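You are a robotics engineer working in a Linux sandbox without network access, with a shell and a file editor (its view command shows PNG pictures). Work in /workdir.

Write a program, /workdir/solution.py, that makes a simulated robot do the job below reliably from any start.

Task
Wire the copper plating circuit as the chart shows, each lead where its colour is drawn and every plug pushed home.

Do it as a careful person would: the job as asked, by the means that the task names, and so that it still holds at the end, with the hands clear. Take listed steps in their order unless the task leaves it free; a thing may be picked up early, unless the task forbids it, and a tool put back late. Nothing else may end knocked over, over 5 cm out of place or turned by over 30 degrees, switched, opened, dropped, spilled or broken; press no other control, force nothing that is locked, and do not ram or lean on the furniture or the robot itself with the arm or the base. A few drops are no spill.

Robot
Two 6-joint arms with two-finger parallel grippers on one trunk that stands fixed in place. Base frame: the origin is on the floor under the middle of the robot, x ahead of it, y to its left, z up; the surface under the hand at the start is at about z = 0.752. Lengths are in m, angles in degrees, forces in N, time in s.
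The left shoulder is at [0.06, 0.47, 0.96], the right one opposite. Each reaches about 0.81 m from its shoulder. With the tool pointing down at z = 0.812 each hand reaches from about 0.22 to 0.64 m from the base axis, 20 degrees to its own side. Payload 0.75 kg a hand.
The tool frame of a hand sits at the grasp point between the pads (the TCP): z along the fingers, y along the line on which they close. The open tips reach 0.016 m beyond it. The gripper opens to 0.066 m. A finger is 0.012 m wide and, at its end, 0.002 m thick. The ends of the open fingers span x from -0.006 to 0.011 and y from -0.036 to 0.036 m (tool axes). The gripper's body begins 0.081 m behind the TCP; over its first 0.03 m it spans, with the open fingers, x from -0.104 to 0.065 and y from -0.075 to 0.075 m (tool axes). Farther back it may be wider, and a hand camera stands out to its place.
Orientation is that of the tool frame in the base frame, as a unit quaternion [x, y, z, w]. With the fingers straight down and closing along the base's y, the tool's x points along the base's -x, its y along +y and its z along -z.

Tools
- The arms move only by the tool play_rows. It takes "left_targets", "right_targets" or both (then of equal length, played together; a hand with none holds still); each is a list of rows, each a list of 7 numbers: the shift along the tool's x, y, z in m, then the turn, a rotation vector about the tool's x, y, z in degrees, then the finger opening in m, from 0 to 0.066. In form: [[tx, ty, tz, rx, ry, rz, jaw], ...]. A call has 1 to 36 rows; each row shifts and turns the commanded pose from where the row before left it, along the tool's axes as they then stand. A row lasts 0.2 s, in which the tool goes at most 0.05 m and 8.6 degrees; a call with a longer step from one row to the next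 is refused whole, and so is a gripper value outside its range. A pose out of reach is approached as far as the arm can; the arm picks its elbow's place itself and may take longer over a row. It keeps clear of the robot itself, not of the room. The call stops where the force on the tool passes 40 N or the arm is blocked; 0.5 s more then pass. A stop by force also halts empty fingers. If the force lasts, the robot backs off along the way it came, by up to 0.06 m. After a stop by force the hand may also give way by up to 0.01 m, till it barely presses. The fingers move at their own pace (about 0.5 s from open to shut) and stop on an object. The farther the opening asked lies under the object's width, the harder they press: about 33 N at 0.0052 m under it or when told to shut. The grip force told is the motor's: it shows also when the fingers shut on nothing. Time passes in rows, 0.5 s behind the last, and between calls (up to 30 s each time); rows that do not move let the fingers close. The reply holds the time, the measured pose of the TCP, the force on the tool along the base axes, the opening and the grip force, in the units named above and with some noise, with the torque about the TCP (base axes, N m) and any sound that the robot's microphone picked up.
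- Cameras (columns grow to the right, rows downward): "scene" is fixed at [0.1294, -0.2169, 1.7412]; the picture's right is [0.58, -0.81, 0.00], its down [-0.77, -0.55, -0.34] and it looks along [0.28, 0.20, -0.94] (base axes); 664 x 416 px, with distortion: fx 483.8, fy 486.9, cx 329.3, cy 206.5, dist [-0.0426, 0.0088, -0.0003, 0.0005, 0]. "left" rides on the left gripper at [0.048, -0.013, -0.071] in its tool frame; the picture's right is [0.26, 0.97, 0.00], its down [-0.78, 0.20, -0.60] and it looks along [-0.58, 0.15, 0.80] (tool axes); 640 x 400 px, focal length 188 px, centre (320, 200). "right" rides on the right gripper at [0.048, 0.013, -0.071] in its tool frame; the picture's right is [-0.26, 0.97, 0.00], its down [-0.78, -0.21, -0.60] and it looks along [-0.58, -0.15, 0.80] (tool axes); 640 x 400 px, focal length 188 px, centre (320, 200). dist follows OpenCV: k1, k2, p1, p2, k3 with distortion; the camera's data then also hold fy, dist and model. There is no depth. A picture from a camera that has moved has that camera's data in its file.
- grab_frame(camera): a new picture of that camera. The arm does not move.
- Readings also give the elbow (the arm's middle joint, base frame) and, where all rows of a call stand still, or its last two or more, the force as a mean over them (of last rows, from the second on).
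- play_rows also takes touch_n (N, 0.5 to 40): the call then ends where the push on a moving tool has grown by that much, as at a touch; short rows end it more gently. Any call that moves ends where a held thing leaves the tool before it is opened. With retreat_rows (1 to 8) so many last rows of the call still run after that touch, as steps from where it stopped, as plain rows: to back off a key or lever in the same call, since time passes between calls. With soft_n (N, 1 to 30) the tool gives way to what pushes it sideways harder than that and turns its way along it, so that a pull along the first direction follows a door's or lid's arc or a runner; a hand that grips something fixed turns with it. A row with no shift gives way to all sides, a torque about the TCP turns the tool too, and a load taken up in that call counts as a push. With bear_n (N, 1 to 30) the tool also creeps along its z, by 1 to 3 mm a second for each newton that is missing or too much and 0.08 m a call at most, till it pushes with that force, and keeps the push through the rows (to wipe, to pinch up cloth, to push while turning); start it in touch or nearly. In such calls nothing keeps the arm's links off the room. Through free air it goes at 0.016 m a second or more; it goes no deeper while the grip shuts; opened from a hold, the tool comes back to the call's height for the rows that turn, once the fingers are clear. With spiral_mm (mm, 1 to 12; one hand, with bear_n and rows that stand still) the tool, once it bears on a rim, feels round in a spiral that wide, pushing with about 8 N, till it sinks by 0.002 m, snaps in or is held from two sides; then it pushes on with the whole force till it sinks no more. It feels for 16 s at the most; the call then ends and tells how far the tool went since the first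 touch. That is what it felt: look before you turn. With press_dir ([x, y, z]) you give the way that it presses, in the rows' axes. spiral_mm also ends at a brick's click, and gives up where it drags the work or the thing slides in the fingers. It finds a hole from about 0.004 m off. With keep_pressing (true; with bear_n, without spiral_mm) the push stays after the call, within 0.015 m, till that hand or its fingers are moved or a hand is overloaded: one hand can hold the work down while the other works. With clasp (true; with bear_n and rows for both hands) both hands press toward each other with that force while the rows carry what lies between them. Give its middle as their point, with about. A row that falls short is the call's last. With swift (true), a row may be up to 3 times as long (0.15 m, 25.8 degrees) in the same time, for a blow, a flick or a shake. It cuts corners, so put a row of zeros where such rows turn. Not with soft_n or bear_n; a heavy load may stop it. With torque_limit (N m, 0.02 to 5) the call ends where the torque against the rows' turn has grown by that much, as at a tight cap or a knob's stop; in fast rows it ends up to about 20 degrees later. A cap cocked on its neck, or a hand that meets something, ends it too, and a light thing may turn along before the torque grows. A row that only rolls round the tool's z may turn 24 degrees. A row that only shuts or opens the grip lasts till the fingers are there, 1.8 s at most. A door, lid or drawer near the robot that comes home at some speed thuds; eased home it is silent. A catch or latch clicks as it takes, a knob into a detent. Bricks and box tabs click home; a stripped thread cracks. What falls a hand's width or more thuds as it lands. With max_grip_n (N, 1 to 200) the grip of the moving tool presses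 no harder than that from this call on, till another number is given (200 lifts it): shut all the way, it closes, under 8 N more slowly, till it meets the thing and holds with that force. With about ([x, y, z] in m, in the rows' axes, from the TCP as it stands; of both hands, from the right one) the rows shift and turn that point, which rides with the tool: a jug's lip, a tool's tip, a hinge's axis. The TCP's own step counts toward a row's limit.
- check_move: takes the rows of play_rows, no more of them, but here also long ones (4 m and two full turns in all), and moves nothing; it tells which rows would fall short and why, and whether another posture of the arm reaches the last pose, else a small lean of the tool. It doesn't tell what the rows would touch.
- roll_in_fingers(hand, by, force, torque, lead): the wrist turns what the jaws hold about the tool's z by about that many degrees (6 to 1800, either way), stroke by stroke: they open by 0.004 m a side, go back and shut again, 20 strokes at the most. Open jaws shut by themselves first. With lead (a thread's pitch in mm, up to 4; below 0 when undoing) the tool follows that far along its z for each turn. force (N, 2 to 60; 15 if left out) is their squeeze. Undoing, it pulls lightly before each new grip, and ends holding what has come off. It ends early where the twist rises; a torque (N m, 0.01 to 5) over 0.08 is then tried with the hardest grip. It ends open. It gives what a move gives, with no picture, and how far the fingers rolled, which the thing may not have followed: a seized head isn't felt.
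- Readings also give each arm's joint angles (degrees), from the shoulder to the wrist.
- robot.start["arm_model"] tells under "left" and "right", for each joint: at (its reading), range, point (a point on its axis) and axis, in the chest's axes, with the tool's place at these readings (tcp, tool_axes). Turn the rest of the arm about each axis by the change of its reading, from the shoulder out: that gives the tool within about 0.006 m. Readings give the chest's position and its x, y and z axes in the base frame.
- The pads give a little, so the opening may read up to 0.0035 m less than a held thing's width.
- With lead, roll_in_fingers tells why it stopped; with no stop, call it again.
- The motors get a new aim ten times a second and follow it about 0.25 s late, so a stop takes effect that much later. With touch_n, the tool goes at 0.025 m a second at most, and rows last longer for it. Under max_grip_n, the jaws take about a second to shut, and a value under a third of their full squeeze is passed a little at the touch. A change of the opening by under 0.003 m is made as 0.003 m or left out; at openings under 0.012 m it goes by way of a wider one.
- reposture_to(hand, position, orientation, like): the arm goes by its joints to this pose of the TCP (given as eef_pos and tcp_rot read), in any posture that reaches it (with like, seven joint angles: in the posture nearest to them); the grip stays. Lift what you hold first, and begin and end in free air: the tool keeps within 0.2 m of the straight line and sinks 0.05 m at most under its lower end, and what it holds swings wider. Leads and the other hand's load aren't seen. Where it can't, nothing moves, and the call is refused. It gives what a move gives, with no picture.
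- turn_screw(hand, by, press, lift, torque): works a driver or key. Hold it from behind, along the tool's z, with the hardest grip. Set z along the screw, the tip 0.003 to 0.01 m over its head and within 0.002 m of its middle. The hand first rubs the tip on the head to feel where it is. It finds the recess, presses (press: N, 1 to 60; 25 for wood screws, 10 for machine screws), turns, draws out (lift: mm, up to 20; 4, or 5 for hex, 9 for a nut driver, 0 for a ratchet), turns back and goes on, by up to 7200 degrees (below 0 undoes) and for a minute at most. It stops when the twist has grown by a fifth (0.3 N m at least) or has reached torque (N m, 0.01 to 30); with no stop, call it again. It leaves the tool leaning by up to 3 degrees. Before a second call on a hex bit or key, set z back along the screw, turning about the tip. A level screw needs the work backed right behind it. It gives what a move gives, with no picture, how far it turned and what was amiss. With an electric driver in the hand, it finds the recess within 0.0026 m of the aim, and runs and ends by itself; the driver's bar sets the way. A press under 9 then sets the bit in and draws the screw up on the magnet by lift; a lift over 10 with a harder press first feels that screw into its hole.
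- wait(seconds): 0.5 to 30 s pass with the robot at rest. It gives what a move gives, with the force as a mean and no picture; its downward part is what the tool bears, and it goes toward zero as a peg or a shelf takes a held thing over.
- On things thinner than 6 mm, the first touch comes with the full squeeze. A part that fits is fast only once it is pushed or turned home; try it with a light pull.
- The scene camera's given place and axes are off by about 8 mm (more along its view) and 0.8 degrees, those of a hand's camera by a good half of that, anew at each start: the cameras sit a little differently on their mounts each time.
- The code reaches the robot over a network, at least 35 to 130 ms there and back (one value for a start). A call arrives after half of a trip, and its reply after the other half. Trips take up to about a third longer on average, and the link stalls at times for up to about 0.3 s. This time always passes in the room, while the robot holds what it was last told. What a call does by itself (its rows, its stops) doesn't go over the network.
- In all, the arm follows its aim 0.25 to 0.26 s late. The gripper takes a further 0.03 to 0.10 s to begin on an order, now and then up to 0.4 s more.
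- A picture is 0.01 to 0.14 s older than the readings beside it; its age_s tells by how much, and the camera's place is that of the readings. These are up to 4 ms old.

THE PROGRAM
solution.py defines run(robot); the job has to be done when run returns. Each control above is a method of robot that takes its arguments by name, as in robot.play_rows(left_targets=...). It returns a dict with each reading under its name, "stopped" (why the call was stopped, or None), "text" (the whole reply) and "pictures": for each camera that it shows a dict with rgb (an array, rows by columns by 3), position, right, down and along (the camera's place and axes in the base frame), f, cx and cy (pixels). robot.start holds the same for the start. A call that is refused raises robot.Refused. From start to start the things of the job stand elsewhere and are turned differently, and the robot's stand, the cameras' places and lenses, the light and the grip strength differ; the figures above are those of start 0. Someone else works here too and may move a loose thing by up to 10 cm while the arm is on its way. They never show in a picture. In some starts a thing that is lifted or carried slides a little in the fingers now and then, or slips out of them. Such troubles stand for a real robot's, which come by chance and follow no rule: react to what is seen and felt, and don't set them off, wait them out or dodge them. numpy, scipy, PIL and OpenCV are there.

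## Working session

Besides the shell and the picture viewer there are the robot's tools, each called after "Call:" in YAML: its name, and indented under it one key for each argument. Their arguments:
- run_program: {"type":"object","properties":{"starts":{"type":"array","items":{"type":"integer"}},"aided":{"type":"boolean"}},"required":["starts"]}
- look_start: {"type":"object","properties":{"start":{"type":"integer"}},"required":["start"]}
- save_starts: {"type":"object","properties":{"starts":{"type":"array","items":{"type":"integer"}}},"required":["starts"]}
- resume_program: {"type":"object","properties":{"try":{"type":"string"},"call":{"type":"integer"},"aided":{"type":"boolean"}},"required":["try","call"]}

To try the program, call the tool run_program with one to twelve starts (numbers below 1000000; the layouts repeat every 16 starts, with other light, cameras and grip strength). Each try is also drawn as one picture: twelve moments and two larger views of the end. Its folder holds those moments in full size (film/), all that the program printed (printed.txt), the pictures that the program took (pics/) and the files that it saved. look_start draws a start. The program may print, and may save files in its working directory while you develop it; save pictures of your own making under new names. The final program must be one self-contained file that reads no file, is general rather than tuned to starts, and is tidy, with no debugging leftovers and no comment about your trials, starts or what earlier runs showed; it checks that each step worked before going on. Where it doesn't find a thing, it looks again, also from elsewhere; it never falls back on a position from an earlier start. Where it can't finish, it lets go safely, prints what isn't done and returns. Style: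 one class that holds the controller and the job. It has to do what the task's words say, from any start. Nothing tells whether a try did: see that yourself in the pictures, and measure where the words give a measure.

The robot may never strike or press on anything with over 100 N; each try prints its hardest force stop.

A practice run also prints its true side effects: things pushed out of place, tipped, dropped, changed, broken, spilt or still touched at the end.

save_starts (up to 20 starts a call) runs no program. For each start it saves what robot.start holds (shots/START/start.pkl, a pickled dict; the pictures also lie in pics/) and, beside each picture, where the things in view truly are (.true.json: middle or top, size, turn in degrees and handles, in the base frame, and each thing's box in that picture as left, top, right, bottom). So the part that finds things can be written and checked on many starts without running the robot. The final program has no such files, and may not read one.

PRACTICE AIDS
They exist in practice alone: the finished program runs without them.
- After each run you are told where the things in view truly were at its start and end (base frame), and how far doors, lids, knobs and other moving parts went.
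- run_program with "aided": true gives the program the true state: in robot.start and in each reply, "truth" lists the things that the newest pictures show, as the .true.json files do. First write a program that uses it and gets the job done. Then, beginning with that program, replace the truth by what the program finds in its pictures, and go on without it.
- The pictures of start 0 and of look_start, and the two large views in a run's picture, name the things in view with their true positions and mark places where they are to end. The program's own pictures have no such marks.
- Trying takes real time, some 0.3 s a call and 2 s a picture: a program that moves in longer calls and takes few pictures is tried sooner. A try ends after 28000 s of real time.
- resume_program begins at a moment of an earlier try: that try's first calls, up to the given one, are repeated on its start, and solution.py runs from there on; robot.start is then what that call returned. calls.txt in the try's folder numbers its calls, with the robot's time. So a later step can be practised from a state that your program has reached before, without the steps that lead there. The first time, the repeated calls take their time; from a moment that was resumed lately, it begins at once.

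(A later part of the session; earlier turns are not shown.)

```bash
cd /workdir; ls -la . dev dev/src runs; cat dev/build.sh; cat dev/src/a_geometry.py
```

```text
.:
total 36
drwxr-xr-x  8 agent agent 4096 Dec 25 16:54 .
drwxr-xr-x 22 root  root  4096 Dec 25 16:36 ..
drwxr-xr-x  4 agent agent 4096 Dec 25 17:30 dev
drwxr-xr-x  2 agent agent 4096 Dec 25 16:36 pics
drwxr-xr-x  7 agent agent 4096 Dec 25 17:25 runs
drwxr-xr-x 18 agent agent 4096 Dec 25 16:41 shots
-rw-r--r--  1 agent agent 3485 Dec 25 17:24 solution.py
drwxr-xr-x  3 agent agent 4096 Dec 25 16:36 start0
drwxr-xr-x  2 agent agent 4096 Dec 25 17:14 view

dev:
total 172
drwxr-xr-x 4 agent agent  4096 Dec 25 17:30 .
drwxr-xr-x 8 agent agent  4096 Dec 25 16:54 ..
drwxr-xr-x 2 agent agent  4096 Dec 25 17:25 __pycache__
-rw-r--r-- 1 agent agent  2577 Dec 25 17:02 ba.py
-rw-r--r-- 1 agent agent    48 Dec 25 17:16 build.sh
-rw-r--r-- 1 agent agent  2362 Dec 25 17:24 dbg.py
-rw-r--r-- 1 agent agent  3061 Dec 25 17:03 fba.py
-rw-r--r-- 1 agent agent  1619 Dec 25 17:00 fing.py
-rw-r--r-- 1 agent agent 30932 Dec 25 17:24 job.py
-rw-r--r-- 1 agent agent  1684 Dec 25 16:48 kin.py
-rw-r--r-- 1 agent agent   559 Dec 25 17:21 mont.py
-rw-r--r-- 1 agent agent  3253 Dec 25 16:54 mot.py
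-rw-r--r-- 1 agent agent  2644 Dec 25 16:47 rough.py
drwxr-xr-x 2 agent agent  4096 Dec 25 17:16 src
-rw-r--r-- 1 agent agent  8002 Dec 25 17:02 t1.pkl
-rw-r--r-- 1 agent agent  1057 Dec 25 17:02 t1.py
-rw-r--r-- 1 agent agent 25212 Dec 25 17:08 t2.pkl
-rw-r--r-- 1 agent agent   929 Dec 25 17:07 t2.py
-rw-r--r-- 1 agent agent  1704 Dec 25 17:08 t3.py
-rw-r--r-- 1 agent agent  1849 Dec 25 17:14 t4.py
-rw-r--r-- 1 agent agent  1329 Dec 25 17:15 t5.py
-rw-r--r-- 1 agent agent  1066 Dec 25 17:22 t6.py
-rw-r--r-- 1 agent agent   610 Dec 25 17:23 t7.py
-rw-r--r-- 1 agent agent   882 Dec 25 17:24 t8.py
-rw-r--r-- 1 agent agent  1654 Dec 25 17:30 t9.py
-rw-r--r-- 1 agent agent 11758 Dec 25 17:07 vis.py
-rw-r--r-- 1 agent agent   791 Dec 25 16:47 zoom.py

dev/src:
total 44
drwxr-xr-x 2 agent agent  4096 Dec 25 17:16 .
drwxr-xr-x 4 agent agent  4096 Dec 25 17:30 ..
-rw-r--r-- 1 agent agent  5685 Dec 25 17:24 a_geometry.py
-rw-r--r-- 1 agent agent 11696 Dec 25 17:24 b_vision.py
-rw-r--r-- 1 agent agent  6453 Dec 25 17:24 c_plugs.py
-rw-r--r-- 1 agent agent  7098 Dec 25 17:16 d_job.py

runs:
total 28
drwxr-xr-x 7 agent agent 4096 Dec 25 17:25 .
drwxr-xr-x 8 agent agent 4096 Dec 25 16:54 ..
drwxr-xr-x 4 agent agent 4096 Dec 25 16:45 002_start0
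drwxr-xr-x 4 agent agent 4096 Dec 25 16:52 003_start0
drwxr-xr-x 4 agent agent 4096 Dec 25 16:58 004_start5
drwxr-xr-x 4 agent agent 4096 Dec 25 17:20 005_start5
drwxr-xr-x 4 agent agent 4096 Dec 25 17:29 006_start5
cd /workdir/dev/src; cat [a-z]_*.py > ../job.py
"""Wires the copper plating circuit with the robot's two arms.

The job is planned in the board's frame: its origin lies on the table under the middle of the board, x points away from
the robot, y to the left and z up. Lengths are in metres, joint angles in degrees.
"""
from types import SimpleNamespace

import cv2
import numpy as np
from numpy.linalg import inv, norm
from scipy.spatial.transform import Rotation

MM = 0.001
UP = np.array([0.0, 0.0, 1.0])

# The board and what is mounted on it: x from, x to, y from, y to, z from, z to.
BLOCKS = {name: np.reshape(span, (3, 2)).T * MM for name, span in dict(
    board=(-149.8, 149.8, -165.3, 165.3, 0, 9.6),
    supply=(24.9, 134.9, 15.9, 144.7, 9.6, 80.0),
    ammeter=(25.3, 134.6, -140.0, -25.4, 9.6, 54.0),
    lid=(-114.9, -39.2, 22.0, 138.3, 51.5, 72.9),
    tank=(-111.9, -42.2, 25.0, 135.3, 9.6, 51.5),
    load=(-114.4, -39.7, -140.6, -25.2, 9.6, 45.0),
    dial=(79.4, 118.4, -127.8, -38.2, 54.0, 54.2)).items()}
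# Their colours, top and sides.
PAINT = dict(table=((150, 153, 160),) * 2, board=((170, 128, 88), (110, 78, 50)), supply=((55, 88, 108), (36, 60, 74)),
             ammeter=((52, 52, 58), (28, 27, 29)), lid=((230, 233, 235), (160, 160, 160)), tank=((85, 100, 88),) * 2,
             load=((45, 112, 78), (26, 70, 46)), dial=((232, 235, 235),) * 2)
COLOURS = dict(red=(205, 55, 55), yellow=(225, 200, 60), blue=(60, 100, 210), black=(42, 42, 46))
SOCKETS = {name: np.array(place) * MM for name, place in {
    'supply -': (47.4, 110.2, 80.0), 'supply +': (47.4, 51.7, 80.0),
    'ammeter +': (47.4, -53.8, 54.0), 'ammeter -': (47.4, -111.9, 54.0),
    'cathode': (-92.8, 110.2, 72.9), 'anode': (-92.8, 51.7, 72.9),
    'load out': (-92.8, -53.8, 45.0), 'load in': (-92.8, -111.9, 45.0)}.items()}
SOCKET_COLOURS = dict(zip(SOCKETS, ('black', 'red', 'red', 'black', 'black', 'red', 'blue', 'yellow')))
SOCKET_RADIUS = 9.6 * MM
CHART = dict(red=('ammeter +', 'supply +'), yellow=('ammeter -', 'load in'),
             black=('supply -', 'cathode'), blue=('load out', 'anode'))

# A plug's place is the middle of its body's front face; its axis points from there along the pin.
PIN, BODY, RADIUS = 17 * MM, 29 * MM, 6.5 * MM

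SIDE = dict(left=1, right=-1)
UPPER_ARM, FOREARM, HAND = np.array([0.0596, 0.0, 0.3]), 0.3, 0.1998
JOINT_LOW = np.array([-170, -95, 18, -165, 12, -168])
JOINT_HIGH = np.array([170, 65, 160, 165, 121, 168])
WIDE = 0.066
# Corners of a finger in the tool frame, with y counted from its pad.
FINGER = {name: np.array(place) * MM for name, place in dict(
    A=(8.5, 0.7, 16.3), B=(-1.2, 0.2, 14.7), C=(-25.6, 6.8, -53.5), M=(18.8, 25.2, -36.6), F=(19.3, 5.6, -40),
    N=(24.3, 27.6, -43.7), O=(22.2, 26.8, -57.7), Q=(25.4, 6.3, -46.8), G=(21.8, 7.7, -58), H=(18.6, 7.7, -59.5),
    I=(18.5, 26.8, -59.3), J=(18, 7.9, -71.5), K=(18.2, 27, -71.3), P=(-18.7, 7.8, -60), R=(-18.7, 7.8, -90)).items()}


# ---------------------------------------------------------------- poses and kinematics

def unit(v):
    return v / (norm(v, axis=-1, keepdims=True) + 1e-12)


def pose(rotation, position):
    frame = np.eye(4)
    frame[:3, :3], frame[:3, 3] = rotation, position
    return frame


def apply(frame, points):
    return np.asarray(points) @ frame[:3, :3].T + frame[:3, 3]


def shifted(frame, by):
    return pose(frame[:3, :3], frame[:3, 3] + by)


def twist(v):
    return pose(Rotation.from_rotvec(v[3:]).as_matrix(), v[:3])


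def untwist(frame):
    return np.r_[frame[:3, 3], Rotation.from_matrix(frame[:3, :3]).as_rotvec()]


def turn(axis, degrees):
    c, s = np.cos(np.radians(degrees)), np.sin(np.radians(degrees))
    return np.array({'x': [[1, 0, 0], [0, c, -s], [0, s, c]], 'y': [[c, 0, s], [0, 1, 0], [-s, 0, c]],
                     'z': [[c, -s, 0], [s, c, 0], [0, 0, 1]]}[axis])


def pointing(yaw, pitch):
    """The tool pointing down, then tilted away from the robot by pitch and turned about the vertical by yaw."""
    return turn('z', yaw) @ turn('y', 180 - pitch)


def shoulder(hand):
    return np.array([0.06, 0.47 * SIDE[hand], 0.96])


def forward(hand, q):
    """The tool's pose in the base frame at the joint angles q."""
    upper = turn('z', q[0]) @ turn('y', q[1])
    fore = upper @ turn('y', q[2])
    tool = fore @ turn('z', q[3]) @ turn('y', q[4]) @ turn('z', q[5])
    return pose(tool, shoulder(hand) + upper @ UPPER_ARM + FOREARM * fore[:, 2] + HAND * tool[:, 2])


def inverse(hand, tool):
    """The elbow-up joint angles for a tool pose in the base frame; out of reach the arm is stretched toward it."""
    wrist = tool[:3, 3] - HAND * tool[:3, 2] - shoulder(hand)
    upper, bend = norm(UPPER_ARM), np.arctan2(UPPER_ARM[0], UPPER_ARM[2])
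    elbow = np.arccos(np.clip((wrist @ wrist - upper ** 2 - FOREARM ** 2) / (2 * upper * FOREARM), -1, 1))
    lift = np.arctan2(norm(wrist[:2]), wrist[2]) - np.arctan2(FOREARM * np.sin(elbow), upper + FOREARM * np.cos(elbow))
    q = np.degrees([np.arctan2(wrist[1], wrist[0]), lift - bend, elbow + bend])
    m = (turn('z', q[0]) @ turn('y', q[1] + q[2])).T @ tool[:3, :3]
    return np.r_[q, np.degrees([np.arctan2(m[1, 2], m[0, 2]), np.arccos(np.clip(m[2, 2], -1, 1)),
                                np.arctan2(m[2, 1], -m[2, 0])])]


def joint_margin(q):
    return min((q - JOINT_LOW).min(), (JOINT_HIGH - q).min())


def nominal_mount(hand):
    s = SIDE[hand]
    axes = np.array([[0.2563 * s, 0.9666, 0], [-0.7760, 0.2058 * s, -0.5962], [-0.5763, 0.1528 * s, 0.8028]]).T
    return pose(Rotation.from_matrix(axes).as_matrix(), [0.048, -0.0126 * s, -0.0712])


def finger_points(names, width, side):
    return (np.array([FINGER[name] for name in names]) + [0, width / 2, 0]) * [1, side, 1]
```

```bash
cd /workdir; cat dev/src/b_vision.py
```

```text
# ---------------------------------------------------------------- pictures and edge fitting

# Brightness, red against green, yellow against blue.
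OPPONENT = np.array([[0.35, 0.35, 0.35], [1.0, -1.0, 0.0], [0.5, 0.5, -1.0]], np.float32)


def blurred(image, sigma):
    return cv2.GaussianBlur(image, (0, 0), sigma).reshape(image.shape)


def make_view(picture):
    """A hand camera's picture, ready for fitting; `free` marks the pixels that show the room."""
    rgb = picture['rgb'].astype(np.float32)
    free = np.zeros(rgb.shape[:2], np.uint8)
    free[3:-3, 3:-3] = 1
    return SimpleNamespace(rgb=rgb, image=blurred(rgb @ OPPONENT.T, 0.6), free=free, f=picture['f'],
                           centre=np.array([picture['cx'], picture['cy']]) - 0.5, camera=np.eye(4))


def project(view, camera, points):
    local = (points - camera[:3, 3]) @ camera[:3, :3]
    return local[..., :2] / np.maximum(local[..., 2:], 2 * MM) * view.f + view.centre


def project_many(view, camera, twists, points):
    """The points as seen from the camera after each of the twists."""
    local = (points - camera[:3, 3]) @ camera[:3, :3]
    local = (local[None] - twists[:, None, :3]) @ Rotation.from_rotvec(twists[:, 3:]).as_matrix()
    return project(view, np.eye(4), local)


def project_edges(view, camera, points, tangents):
    """Pixels and unit normals of edge points."""
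    pixels = project(view, camera, points)
    return pixels, unit(project(view, camera, points + tangents * 1e-4) - pixels)[:, ::-1] * [1, -1]


def rays(view, camera, pixels):
    return np.concatenate([(pixels - view.centre) / view.f, np.ones(pixels.shape[:-1] + (1,))], -1) @ camera[:3, :3].T


def sample(image, pixels, mode=cv2.INTER_LINEAR):
    flat = np.clip(pixels, -50, 2000).astype(np.float32).reshape(-1, 2)
    grid = np.concatenate([flat, np.zeros((1024 - len(flat) % 1024, 2), np.float32)]).reshape(-1, 1024, 2)
    values = cv2.remap(image, grid, None, mode).reshape((-1,) + image.shape[2:])
    return values[:len(flat)].reshape(pixels.shape[:-1] + image.shape[2:])


def is_free(view, pixels):
    return sample(view.free, pixels, cv2.INTER_NEAREST) > 0


def mask_fingers(view, mount, width, margin=3):
    hidden = np.zeros_like(view.free)
    for side in (-1, 1):
        for part in ('ABCPHFM', 'FMNOQGHI', 'HIJKPR'):
            corners = np.clip(project(view, mount, finger_points(part, width, side)), -3000, 3000)
            cv2.fillConvexPoly(hidden, cv2.convexHull(np.round(corners).astype(np.int32)), 1)
    hidden[-40:] = 1
    view.free[cv2.dilate(hidden, np.ones((2 * margin + 1,) * 2, np.uint8)) > 0] = 0


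def edge_response(step, contrast):
    """How strongly a step in colour agrees with the expected one."""
    return np.maximum((step * unit(contrast)).sum(-1), 0) ** 3 / ((step * step).sum(-1) + 1e-6)


def find_edges(view, image, pixels, normals, contrast, reach):
    """Offset along each normal to the best nearby edge, and a weight that is zero where there is none."""
    offsets = np.arange(-reach - 1.5, reach + 1.51, 0.5)
    line = pixels[:, None] + normals[:, None] * offsets[:, None]
    beside = 0.7 * normals[:, None, ::-1] * [1, -1]
    profile = (sample(image, line + beside) + sample(image, line - beside)) / 2
    response = edge_response(profile[:, 4:] - profile[:, :-4], contrast[:, None]) * is_free(view, line[:, 2:-2])
    before, here, after, offsets = response[:, :-2], response[:, 1:-1], response[:, 2:], offsets[3:-3]
    strength = here / (here + 0.15 * norm(contrast, axis=1)[:, None] + 3)
    strength *= (here >= before) & (here > after) & (before > 0) & (after > 0) & (strength > 0.3)
    best = np.arange(len(pixels)), (strength * np.exp(-0.5 * (offsets / reach) ** 2)).argmax(1)
    vertex = (after[best] - before[best]) / np.maximum(2 * here[best] - before[best] - after[best], 1e-6)
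    return offsets[best[1]] + 0.25 * np.clip(vertex, -1, 1), strength[best]


def align(parts, v, reaches, noise):
    """Fits parameters v, which have a standard normal prior, so that outlines lie on edges.

    Each part is (view, image, outline, contrast), where outline(v) gives pixels and normals. Returns v, how well each
    point sits on an edge, and the covariance of v.
    """
    steps = np.eye(len(v)) * 1e-3
    for reach in reaches:
        found = []
        for view, image, outline, contrast in parts:
            pixels, normals = outline(v)
            slopes = np.stack([((outline(v + step)[0] - pixels) * normals).sum(1) * 1e3 for step in steps], 1)
            found.append((*find_edges(view, image, pixels, normals, contrast, reach), slopes))
        offsets, strength, slopes = map(np.concatenate, zip(*found))
        change, scale = np.zeros(len(v)), max(reach / 3, 0.5)
        for _ in range(4):
            weights = strength / (1 + ((offsets - slopes @ change) / scale) ** 2) ** 2 / (2 * noise * scale) ** 2
            covariance = inv(slopes.T @ (slopes * weights[:, None]) + np.eye(len(v)))
            change = covariance @ (slopes.T @ (weights * offsets) - v)
        v = v + change
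    return v, strength * np.exp(-0.5 * ((offsets - slopes @ change) / 0.7) ** 2), covariance


def search(view, image, pixels_of, normals, contrast, size):
    """A few distinct starting values for align, from a random search that narrows as the picture sharpens."""
    random = np.random.default_rng(0)
    trials = np.r_[np.zeros((1, size)), random.normal(size=(1500, size))]
    for blur, scatter in ((5, 0.35), (3.5, 0.2), (2, 0)):
        soft, pixels = blurred(image, 0.7 * blur), pixels_of(trials)
        response = edge_response(sample(soft, pixels + normals * blur) - sample(soft, pixels - normals * blur), contrast)
        score = np.where(is_free(view, pixels), response / (response + 0.3 * norm(contrast, axis=1) + 3), 0.2).mean(1)
        trials = trials[np.argsort(0.002 * (trials ** 2).sum(1) - score)]
        if scatter:
            trials = np.r_[trials[:25], np.repeat(trials[:25], 20, 0) + random.normal(size=(500, size)) * scatter]
    starts = []
    for v in trials[:60]:
        if len(starts) < 4 and all(norm(v - other) > 0.7 for other in starts):
            starts.append(v)
    return starts


def fit_mount(view, hand, width):
    """The camera's true place on the hand, from the outline of the fingers: pose, its spread and the fit's quality."""
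    points, tangents = [], []
    for side in (-1, 1):
        for edge, first, last, count in (('MA', 0.3, 0.93, 14), ('AB', 0.3, 0.7, 4), ('BC', 0.06, 0.93, 30)):
            a, b = finger_points(edge, width, side)
            points += [a + (b - a) * share for share in np.linspace(first, last, count)]
            tangents += [unit(a - b) * side] * count
    points, tangents, contrast = np.array(points), np.array(tangents), np.full((len(points), 1), 100.0)
    mount, spread, image = nominal_mount(hand), np.diag([0.005] * 3 + [0.006] * 3), view.image[..., :1].copy()
    part = (view, image, lambda v: project_edges(view, mount @ twist(spread @ v), points, tangents), contrast)
    starts = search(view, image, lambda trials: project_many(view, mount, trials @ spread.T, points),
                    part[2](np.zeros(6))[1], contrast, 6)
    v, fit, covariance = max((align([part], v, (6, 4, 3, 2, 2), 1.0) for v in starts), key=lambda f: f[1].sum())
    return mount @ twist(spread @ v), spread @ np.linalg.cholesky(covariance), fit.mean()


# ---------------------------------------------------------------- the board in a picture

def cast(eye, directions):
    """Depth and colour of the bare board and table along rays."""
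    directions = np.where(np.abs(directions) < 1e-9, 1e-9, directions)
    depth = np.where(directions[:, 2] < 0, -eye[2] / directions[:, 2], 9.0)
    colour = np.tile(np.array(PAINT['table'][0], float), (len(directions), 1))
    for name, block in BLOCKS.items():
        crossings = (block[:, None] - eye) / directions
        near = crossings.min(0)
        entry = near.max(1)
        hit = (entry < crossings.max(0).min(1)) & (entry > 0) & (entry < depth)
        depth[hit] = entry[hit]
        colour[hit] = np.where(near[hit].argmax(1)[:, None] == 2, *PAINT[name])
    points = eye + directions * depth[:, None]
    for name, place in SOCKETS.items():
        colour[norm(points - place, axis=1) < SOCKET_RADIUS] = COLOURS[SOCKET_COLOURS[name]]
    return depth, colour


def board_edges():
    """Points and tangents along the edges of the blocks and round the sockets."""
    points, tangents = [], []
    for name, (low, high) in BLOCKS.items():
        corners = [(low[0], low[1]), (high[0], low[1]), (high[0], high[1]), (low[0], high[1])]
        for a, b in zip(corners, corners[1:] + corners[:1]) if name != 'tank' else ():
            lines = [((*a, high[2]), (*b, high[2]), 5 * MM)]
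            if name != 'dial':
                lines += [((*a, low[2]), (*b, low[2]), 10 * MM), ((*a, low[2]), (*a, high[2]), 7 * MM)]
            for first, last, gap in lines:
                span = np.subtract(last, first)
                count = int(norm(span) / gap)
                points += [first + span * share for share in (np.arange(count) + 1) / (count + 1)]
                tangents += [unit(span)] * count
    for place in SOCKETS.values():
        for angle in np.arange(32) * np.pi / 16:
            points.append(place + SOCKET_RADIUS * np.array([np.cos(angle), np.sin(angle), 0]))
            tangents.append([-np.sin(angle), np.cos(angle), 0])
    return np.array(points), np.array(tangents)


EDGE_POINTS, EDGE_TANGENTS = board_edges()


def visible_edges(view, camera):
    """The board's edge points that this camera should see, with the step in colour across each."""
    pixels, normals = project_edges(view, camera, EDGE_POINTS, EDGE_TANGENTS)
    eye = camera[:3, 3]
    depth = (EDGE_POINTS - eye) @ camera[:3, 2]
    seen = np.flatnonzero((depth > 0.02) & is_free(view, pixels))
    seen = seen[np.sort(np.unique(np.round(pixels[seen] / 2.5), axis=0, return_index=True)[1])]
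    seen = seen[cast(eye, rays(view, camera, pixels[seen]))[0] > depth[seen] - 2 * MM]
    a, b, c, d = (cast(eye, rays(view, camera, pixels[seen] + normals[seen] * by))[1] for by in (-1.5, -0.3, 0.3, 1.5))
    contrast = (c - b) @ OPPONENT.T
    clear = (norm(contrast, axis=1) > 22) & (a == b).all(1) & (c == d).all(1)
    return EDGE_POINTS[seen[clear]], EDGE_TANGENTS[seen[clear]], contrast[clear]


def fit_board(view, camera, spread):
    """Corrects a camera pose, whose twist has the given spread, by the board's edges; None if too few are in view."""
    points, tangents, contrast = visible_edges(view, camera)
    if len(points) < 60:
        return None
    some = slice(None, None, len(points) // 220 + 1)
    starts = search(view, view.image, lambda trials: project_many(view, camera, 1.3 * trials @ spread.T, points[some]),
                    project_edges(view, camera, points[some], tangents[some])[1], contrast[some], 6)
    fits = []
    for v in [np.zeros(6)] + [1.3 * start for start in starts]:
        for reaches in ((7, 5, 4), (3, 2, 2)):
            points, tangents, contrast = visible_edges(view, camera @ twist(spread @ v))
            if len(points) < 60:
                break
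            part = (view, view.image,
                    lambda u: project_edges(view, camera @ twist(spread @ u), points, tangents), contrast)
            v, fit, covariance = align([part], v, reaches, 1.5)
        else:
            fits.append(SimpleNamespace(twist=spread @ v, covariance=spread @ covariance @ spread.T, quality=fit.mean(),
                                        count=len(fit), surprise=v @ v, score=fit.sum() - 0.2 * len(fit) - v @ v))
    return max(fits, key=lambda f: f.score, default=None)
```

```bash
cd /workdir; cat dev/src/c_plugs.py; cat dev/src/d_job.py
```

```text
# ---------------------------------------------------------------- plugs in a picture

def colour_maps(view, colour):
    """How surely each pixel has a lead's colour, and an image in which that colour is bright."""
    r, g, b = np.moveaxis(blurred(view.rgb, 0.6), -1, 0)
    if colour == 'black':
        brightest = np.maximum(np.maximum(r, g), b)
        light = np.percentile(brightest[view.free > 0], 70)
        chroma = brightest - np.minimum(np.minimum(r, g), b)
        return np.clip((0.72 - (brightest + 1.5 * chroma) / light) / 0.3, 0, 1), (-(r + g + b) / 3 * 150 / light)[..., None]
    share, image = {'red': ((r - np.maximum(g, b)) / (r + 15) - 0.42, r - 1.3 * g),
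                    'yellow': ((np.minimum(r, g) - b) / (g + 15) - 0.47, (r + g) / 2 - 1.4 * b),
                    'blue': ((b - np.maximum(r, g)) / (b + 15) - 0.3, b - (r + g) / 2)}[colour]
    return np.clip(0.5 + share / 0.2, 0, 1), image[..., None]


def plug_template():
    """Points along and across a plug, with positive weights where its colour is and negative ones where it is not."""
    body = [(s, t, 1 / 15) for s in (-3, -9, -15, -21, -27) for t in (-3.8, 0, 3.8)]
    tail = [(s, 0, 0.3 / 3) for s in (-33, -36, -39)]
    flanks = [(s, t, -0.8 / 10) for s in (-3, -9, -15, -21, -27) for t in (-10, 10)]
    ends = [(s, t, -0.5 / 9) for s, t in ((4, -4.5), (4, 4.5), (9, -4.5), (9, 4.5), (5, 0), (10, 0), (22, 0), (-37, -6), (-37, 6))]
    along, across, weights = np.array(body + tail + flanks + ends).T
    return along * MM, across * MM, weights


def plug_likeness(view, member, places, axes):
    """How well plugs at these poses fit the colour map: 1.3 at the most, and less for what is hidden."""
    along, across, weights = plug_template()
    sideways = unit(np.cross(axes, view.camera[:3, 3] - places))
    points = places[..., None, :] + along[:, None] * axes[..., None, :] + across[:, None] * sideways[..., None, :]
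    pixels = project(view, view.camera, points)
    return np.where(is_free(view, pixels), sample(member, pixels), 0.4) @ weights


def plug_outline(eye, place, axis, girth=0.0):
    """Points and tangents of the outline of a plug's body and strain relief, as seen from the eye."""
    ahead = (eye - place) @ axis
    toward = eye - place - ahead * axis
    distance, toward = norm(toward), unit(toward)
    sideways, body = np.cross(axis, toward), 6.3 * MM + girth
    along = np.array([-1.5, -3, -4.5, -6, -8, -11, -14, -17, -20, -23, -25, -28.1, -32, -34, -36, -38])[:, None] * MM
    radius = np.r_[[body] * 11, body - 0.8 * MM, np.array([3.25, 3.0, 2.75, 2.5]) * MM][:, None]
    taper = np.r_[[0] * 11, 0.75, [0.12] * 4][:, None]
    lean = np.minimum(radius / distance, 0.9)
    points, tangents = [], []
    for side in (-1, 1):
        outward = side * np.sqrt(1 - lean ** 2) * sideways + lean * toward
        points.append(place + along * axis + radius * outward)
        tangents.append(side * (axis + taper * outward))
    angle, half = np.radians([-58, -48, -38, -28, 28, 38, 48, 58])[:, None], -1 if ahead > 0 else 1
    points.append(place + (body - 0.3 * MM) * (half * np.cos(angle) * toward + np.sin(angle) * sideways))
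    tangents.append(half * np.sin(angle) * toward - np.cos(angle) * sideways)
    return np.concatenate(points), np.concatenate(tangents)


def fit_plug(views, colour, place, axis, normal, spread, reaches=(5, 3, 2, 2)):
    """Refines a plug's pose in one or more views.

    The spread is that of the body's middle along the axis, across it and along the normal, then that of the axis toward
    the last two directions. The body's apparent girth is fitted too, for it depends on how the plug is rolled.
    """
    across = unit(np.cross(normal, axis))
    basis, spread = np.array([axis, across, np.cross(axis, across)]), np.r_[spread, 0.3 * MM]

    def placed(v):
        v = v * spread
        moved = unit(axis + v[3:5] @ basis[1:])
        return place + (moved - axis) * BODY / 2 + v[:3] @ basis, moved, v[5]

    def part(view):
        def outline(v):
            return project_edges(view, view.camera, *plug_outline(view.camera[:3, 3], *placed(v)))
        return view, colour_maps(view, colour)[1], outline, np.full((40, 1), 90.0)

    parts = [part(view) for view in views]
    v, fit, covariance = align(parts, np.zeros(6), reaches, 1.0)
    shown = np.concatenate([is_free(view, outline(v)[0]) for view, _, outline, _ in parts])
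    place, axis, girth = placed(v)
    return SimpleNamespace(colour=colour, place=place, axis=axis, girth=girth, quality=fit.sum() / max(shown.sum(), 8),
                           shown=shown.mean(), doubt=np.sqrt(np.diag(covariance)) * spread)


def find_plugs(view, colour):
    """The plugs of one colour that lie in this view, on the table or on the board, the likeliest first."""
    member = colour_maps(view, colour)[0]
    thickness = cv2.distanceTransform(((member > 0.5) & (view.free > 0)).astype(np.uint8), cv2.DIST_L2, 3)
    rows, columns = np.nonzero((thickness >= 1.3) & (thickness >= cv2.dilate(thickness, np.ones((3, 3))) - 0.5))
    eye, directions = view.camera[:3, 3], rays(view, view.camera, np.c_[columns, rows].astype(float))
    depth = cast(eye, directions)[0]
    floor = eye[2] + directions[:, 2] * depth
    depth = (floor + RADIUS - eye[2]) / np.minimum(directions[:, 2], -1e-3)
    middles = eye + directions * depth[:, None]
    radius = thickness[rows, columns] * depth / view.f
    middles = middles[(radius > 3.2 * MM) & (radius < 12 * MM) & (norm(middles - eye, axis=1) < 0.45)]
    middles = middles[np.unique(np.round(middles / (2 * MM)), axis=0, return_index=True)[1]]
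    middles = middles[::len(middles) // 1500 + 1]
    angles = np.radians(np.arange(0, 360, 10))
    axes = np.c_[np.cos(angles), np.sin(angles), 0 * angles]
    likeness = plug_likeness(view, member, middles[:, None] + axes * BODY / 2, axes[None])
    plugs = []
    while len(plugs) < 4 and likeness.size and likeness.max() > 0.6:
        i, j = np.unravel_index(likeness.argmax(), likeness.shape)
        plug = fit_plug([view], colour, middles[i] + axes[j] * BODY / 2, axes[j], UP, np.array([4e-3, 3e-3, 1.5e-3, 0.15, 0.03]))
        plug.likeness = plug_likeness(view, member, plug.place, plug.axis)
        plugs.append(plug)
        gap = middles - (plug.place - plug.axis * BODY / 2)
        likeness[(np.abs(gap @ plug.axis) < BODY) & (norm(np.cross(gap, plug.axis), axis=1) < 9 * MM)] = likeness[i] = 0
    return plugs


# ---------------------------------------------------------------- the robot and the job

# Spread of the unknowns of an arm: the board's pose, then each joint's offset and its change with the joint's angle.
MODEL_SPREAD = np.r_[0.03, 0.035, 0.008, 0.012, 0.012, 0.04, [2.5] * 6, [0.012] * 6]
VIEW_SPREAD = np.array([1.5 * MM] * 3 + [0.005] * 3)
# By how much friction keeps each joint behind its command when it goes up and when it goes down.
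LAG_RISING = np.array([-0.2, -0.7, -0.42, -0.35, -0.35, -0.4])
LAG_FALLING = np.array([0.2, 1.3, 0.6, 0.35, 0.4, 0.4])
GRIP_POINT = np.array([2.0, 0.0, 9.5]) * MM
GRIP_BACK = 17 * MM


class Wiring:
    def __init__(self, robot):
        self.robot, self.reading = robot, robot.start
        self.arms = {hand: SimpleNamespace(hand=hand, command=self.read_tool(hand), jaw=WIDE, mount=nominal_mount(hand),
                                           board=None, errors=np.zeros(18), covariance=np.eye(18)) for hand in SIDE}

    def note(self, *words):
        pass

    # ---- where the arms truly are

    def read_tool(self, hand):
        return pose(Rotation.from_quat(self.reading[hand + '_tcp_rot']).as_matrix(), self.reading[hand + '_eef_pos'])

    def joints(self, arm):
        return inverse(arm.hand, self.read_tool(arm.hand))

    def width(self, arm):
        return self.reading[arm.hand + '_gripper_width']

    @staticmethod
    def calibration(arm, q, errors):
        """The board's pose in the base frame, and what has to be added to the joint readings q."""
        errors, s = errors * MODEL_SPREAD, SIDE[arm.hand]
        return arm.board @ twist(errors[:6]), errors[6:12] + errors[12:] * (q - [-45 * s, 25, 90, 0, 70, -45 * s])

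    def tool_at(self, arm, q, errors=None):
        board, offsets = self.calibration(arm, q, arm.errors if errors is None else errors)
        return inv(board) @ forward(arm.hand, q + offsets)

    def tool(self, arm):
        return self.tool_at(arm, self.joints(arm))

    def joints_for(self, arm, tool):
        q = inverse(arm.hand, self.calibration(arm, np.zeros(6), arm.errors)[0] @ tool)
        return q - self.calibration(arm, q, arm.errors)[1]

    def predict_camera(self, arm):
        """The camera's pose by the arm's model, its slopes over the model's unknowns, and its covariance."""
        q = self.joints(arm)
        camera = self.tool_at(arm, q) @ arm.mount
        slopes = np.stack([untwist(inv(camera) @ self.tool_at(arm, q, arm.errors + step) @ arm.mount) * 1e3
                           for step in np.eye(18) * 1e-3], 1)
        return camera, slopes, slopes @ arm.covariance @ slopes.T + np.diag(VIEW_SPREAD ** 2)

    def place_view(self, arm, view, learn=True):
        """Gives a view its camera pose; where it shows the board, the arm's model learns from it."""
        view.camera, slopes, covariance = self.predict_camera(arm)
        fit = fit_board(view, view.camera, np.linalg.cholesky(covariance))
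        view.fit, view.anchored = fit, fit is not None and fit.quality > 0.35 and fit.surprise < 30
        if view.anchored:
            view.camera = view.camera @ twist(fit.twist)
            if learn:
                gain = arm.covariance @ slopes.T @ inv(covariance)
                arm.errors = arm.errors + gain @ fit.twist
                arm.covariance = arm.covariance - gain @ (covariance - fit.covariance) @ gain.T
        view.tool = view.camera @ inv(arm.mount)
        return view

    def look(self, arm):
        view = make_view(self.robot.grab_frame(camera=arm.hand)['pictures'][arm.hand])
        mask_fingers(view, arm.mount, self.width(arm))
        return self.place_view(arm, view)

    def find_board(self, arm, view):
        arm.mount, _, quality = fit_mount(view, arm.hand, self.width(arm))
        mask_fingers(view, arm.mount, self.width(arm))
        scores = {}
        for y in (-0.24, -0.16, -0.08, 0.0, 0.08, 0.16):
            arm.board = pose(np.eye(3), [0.44, y, 0.74])
            if self.place_view(arm, view, learn=False).anchored:
                scores[y] = view.fit.score
        arm.board = pose(np.eye(3), [0.44, max(scores, key=scores.get), 0.74])
        return self.place_view(arm, view)

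    # ---- moving

    def play(self, arm, commands, **options):
        """Sends the arm through commanded poses in the base frame; False if it was stopped on the way."""
        for first in range(0, len(commands), 36):
            rows = []
            for command in commands[first:first + 36]:
                step, arm.command = untwist(inv(arm.command) @ command), command
                rows.append([*map(float, step[:3]), *map(float, np.degrees(step[3:])), float(arm.jaw)])
            self.reading = self.robot.play_rows(**{arm.hand + '_targets': rows}, **options)
            if self.reading['stopped'] or 'out of reach' in self.reading['text']:
                arm.command = self.read_tool(arm.hand)
                return False
        return True

    def move(self, arm, *tools, speed=0.16, rest=0, **options):
        """Moves the true tool through poses along straight lines, leading each joint by its friction."""
        q = self.joints(arm)
        here, path = self.tool_at(arm, q), [q]
        for tool in tools:
            start, end = path[-1], self.joints_for(arm, tool)
            count = int(max(norm(tool[:3, 3] - here[:3, 3]) / (0.2 * speed), np.abs(end - start).max() / 5.5)) + 1
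            for share in (np.arange(count) + 1) / count:
                turned = self.tool_at(arm, start + (end - start) * share)[:3, :3]
                path.append(self.joints_for(arm, pose(turned, here[:3, 3] + (tool[:3, 3] - here[:3, 3]) * share)))
            here = tool
        lag = np.clip(q - inverse(arm.hand, arm.command), 1.7 * LAG_RISING, 1.7 * LAG_FALLING)
        commands = [arm.command]
        for before, after in zip(path, path[1:]):
            change = after - before
            full = np.where(change > 0, np.minimum(lag, LAG_RISING), np.maximum(lag, LAG_FALLING))
            lag = lag + (full - lag) * np.minimum(np.abs(change) / 0.25, 1)
            last, step = commands[-1], untwist(inv(commands[-1]) @ forward(arm.hand, after - lag))
            count = int(max(norm(step[:3]) / 0.045, np.degrees(norm(step[3:])) / 8.2)) + 1
            commands += [last @ twist(step * (i + 1) / count) for i in range(count)]
        return self.play(arm, commands[1:] + commands[-1:] * rest, **options)

    def settle(self, arm, tool, tolerance=1.2 * MM, tries=3):
        for _ in range(tries):
            if norm(self.tool(arm)[:3, 3] - tool[:3, 3]) > tolerance:
                self.move(arm, tool, rest=1)

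    def set_jaw(self, arm, width, rows=3, **options):
        arm.jaw = width
        self.play(arm, [arm.command] * rows, **options)

    def grasp_pose(self, plug, tilt):
        a = plug.axis
        up = unit(UP - a * (a @ UP))
        c, s = np.cos(np.radians(tilt)), np.sin(np.radians(tilt))
        x, z = a * c + up * s, a * s - up * c
        rotation = np.array([x, np.cross(z, x), z]).T
        return pose(rotation, plug.place - a * GRIP_BACK - rotation @ GRIP_POINT)
```

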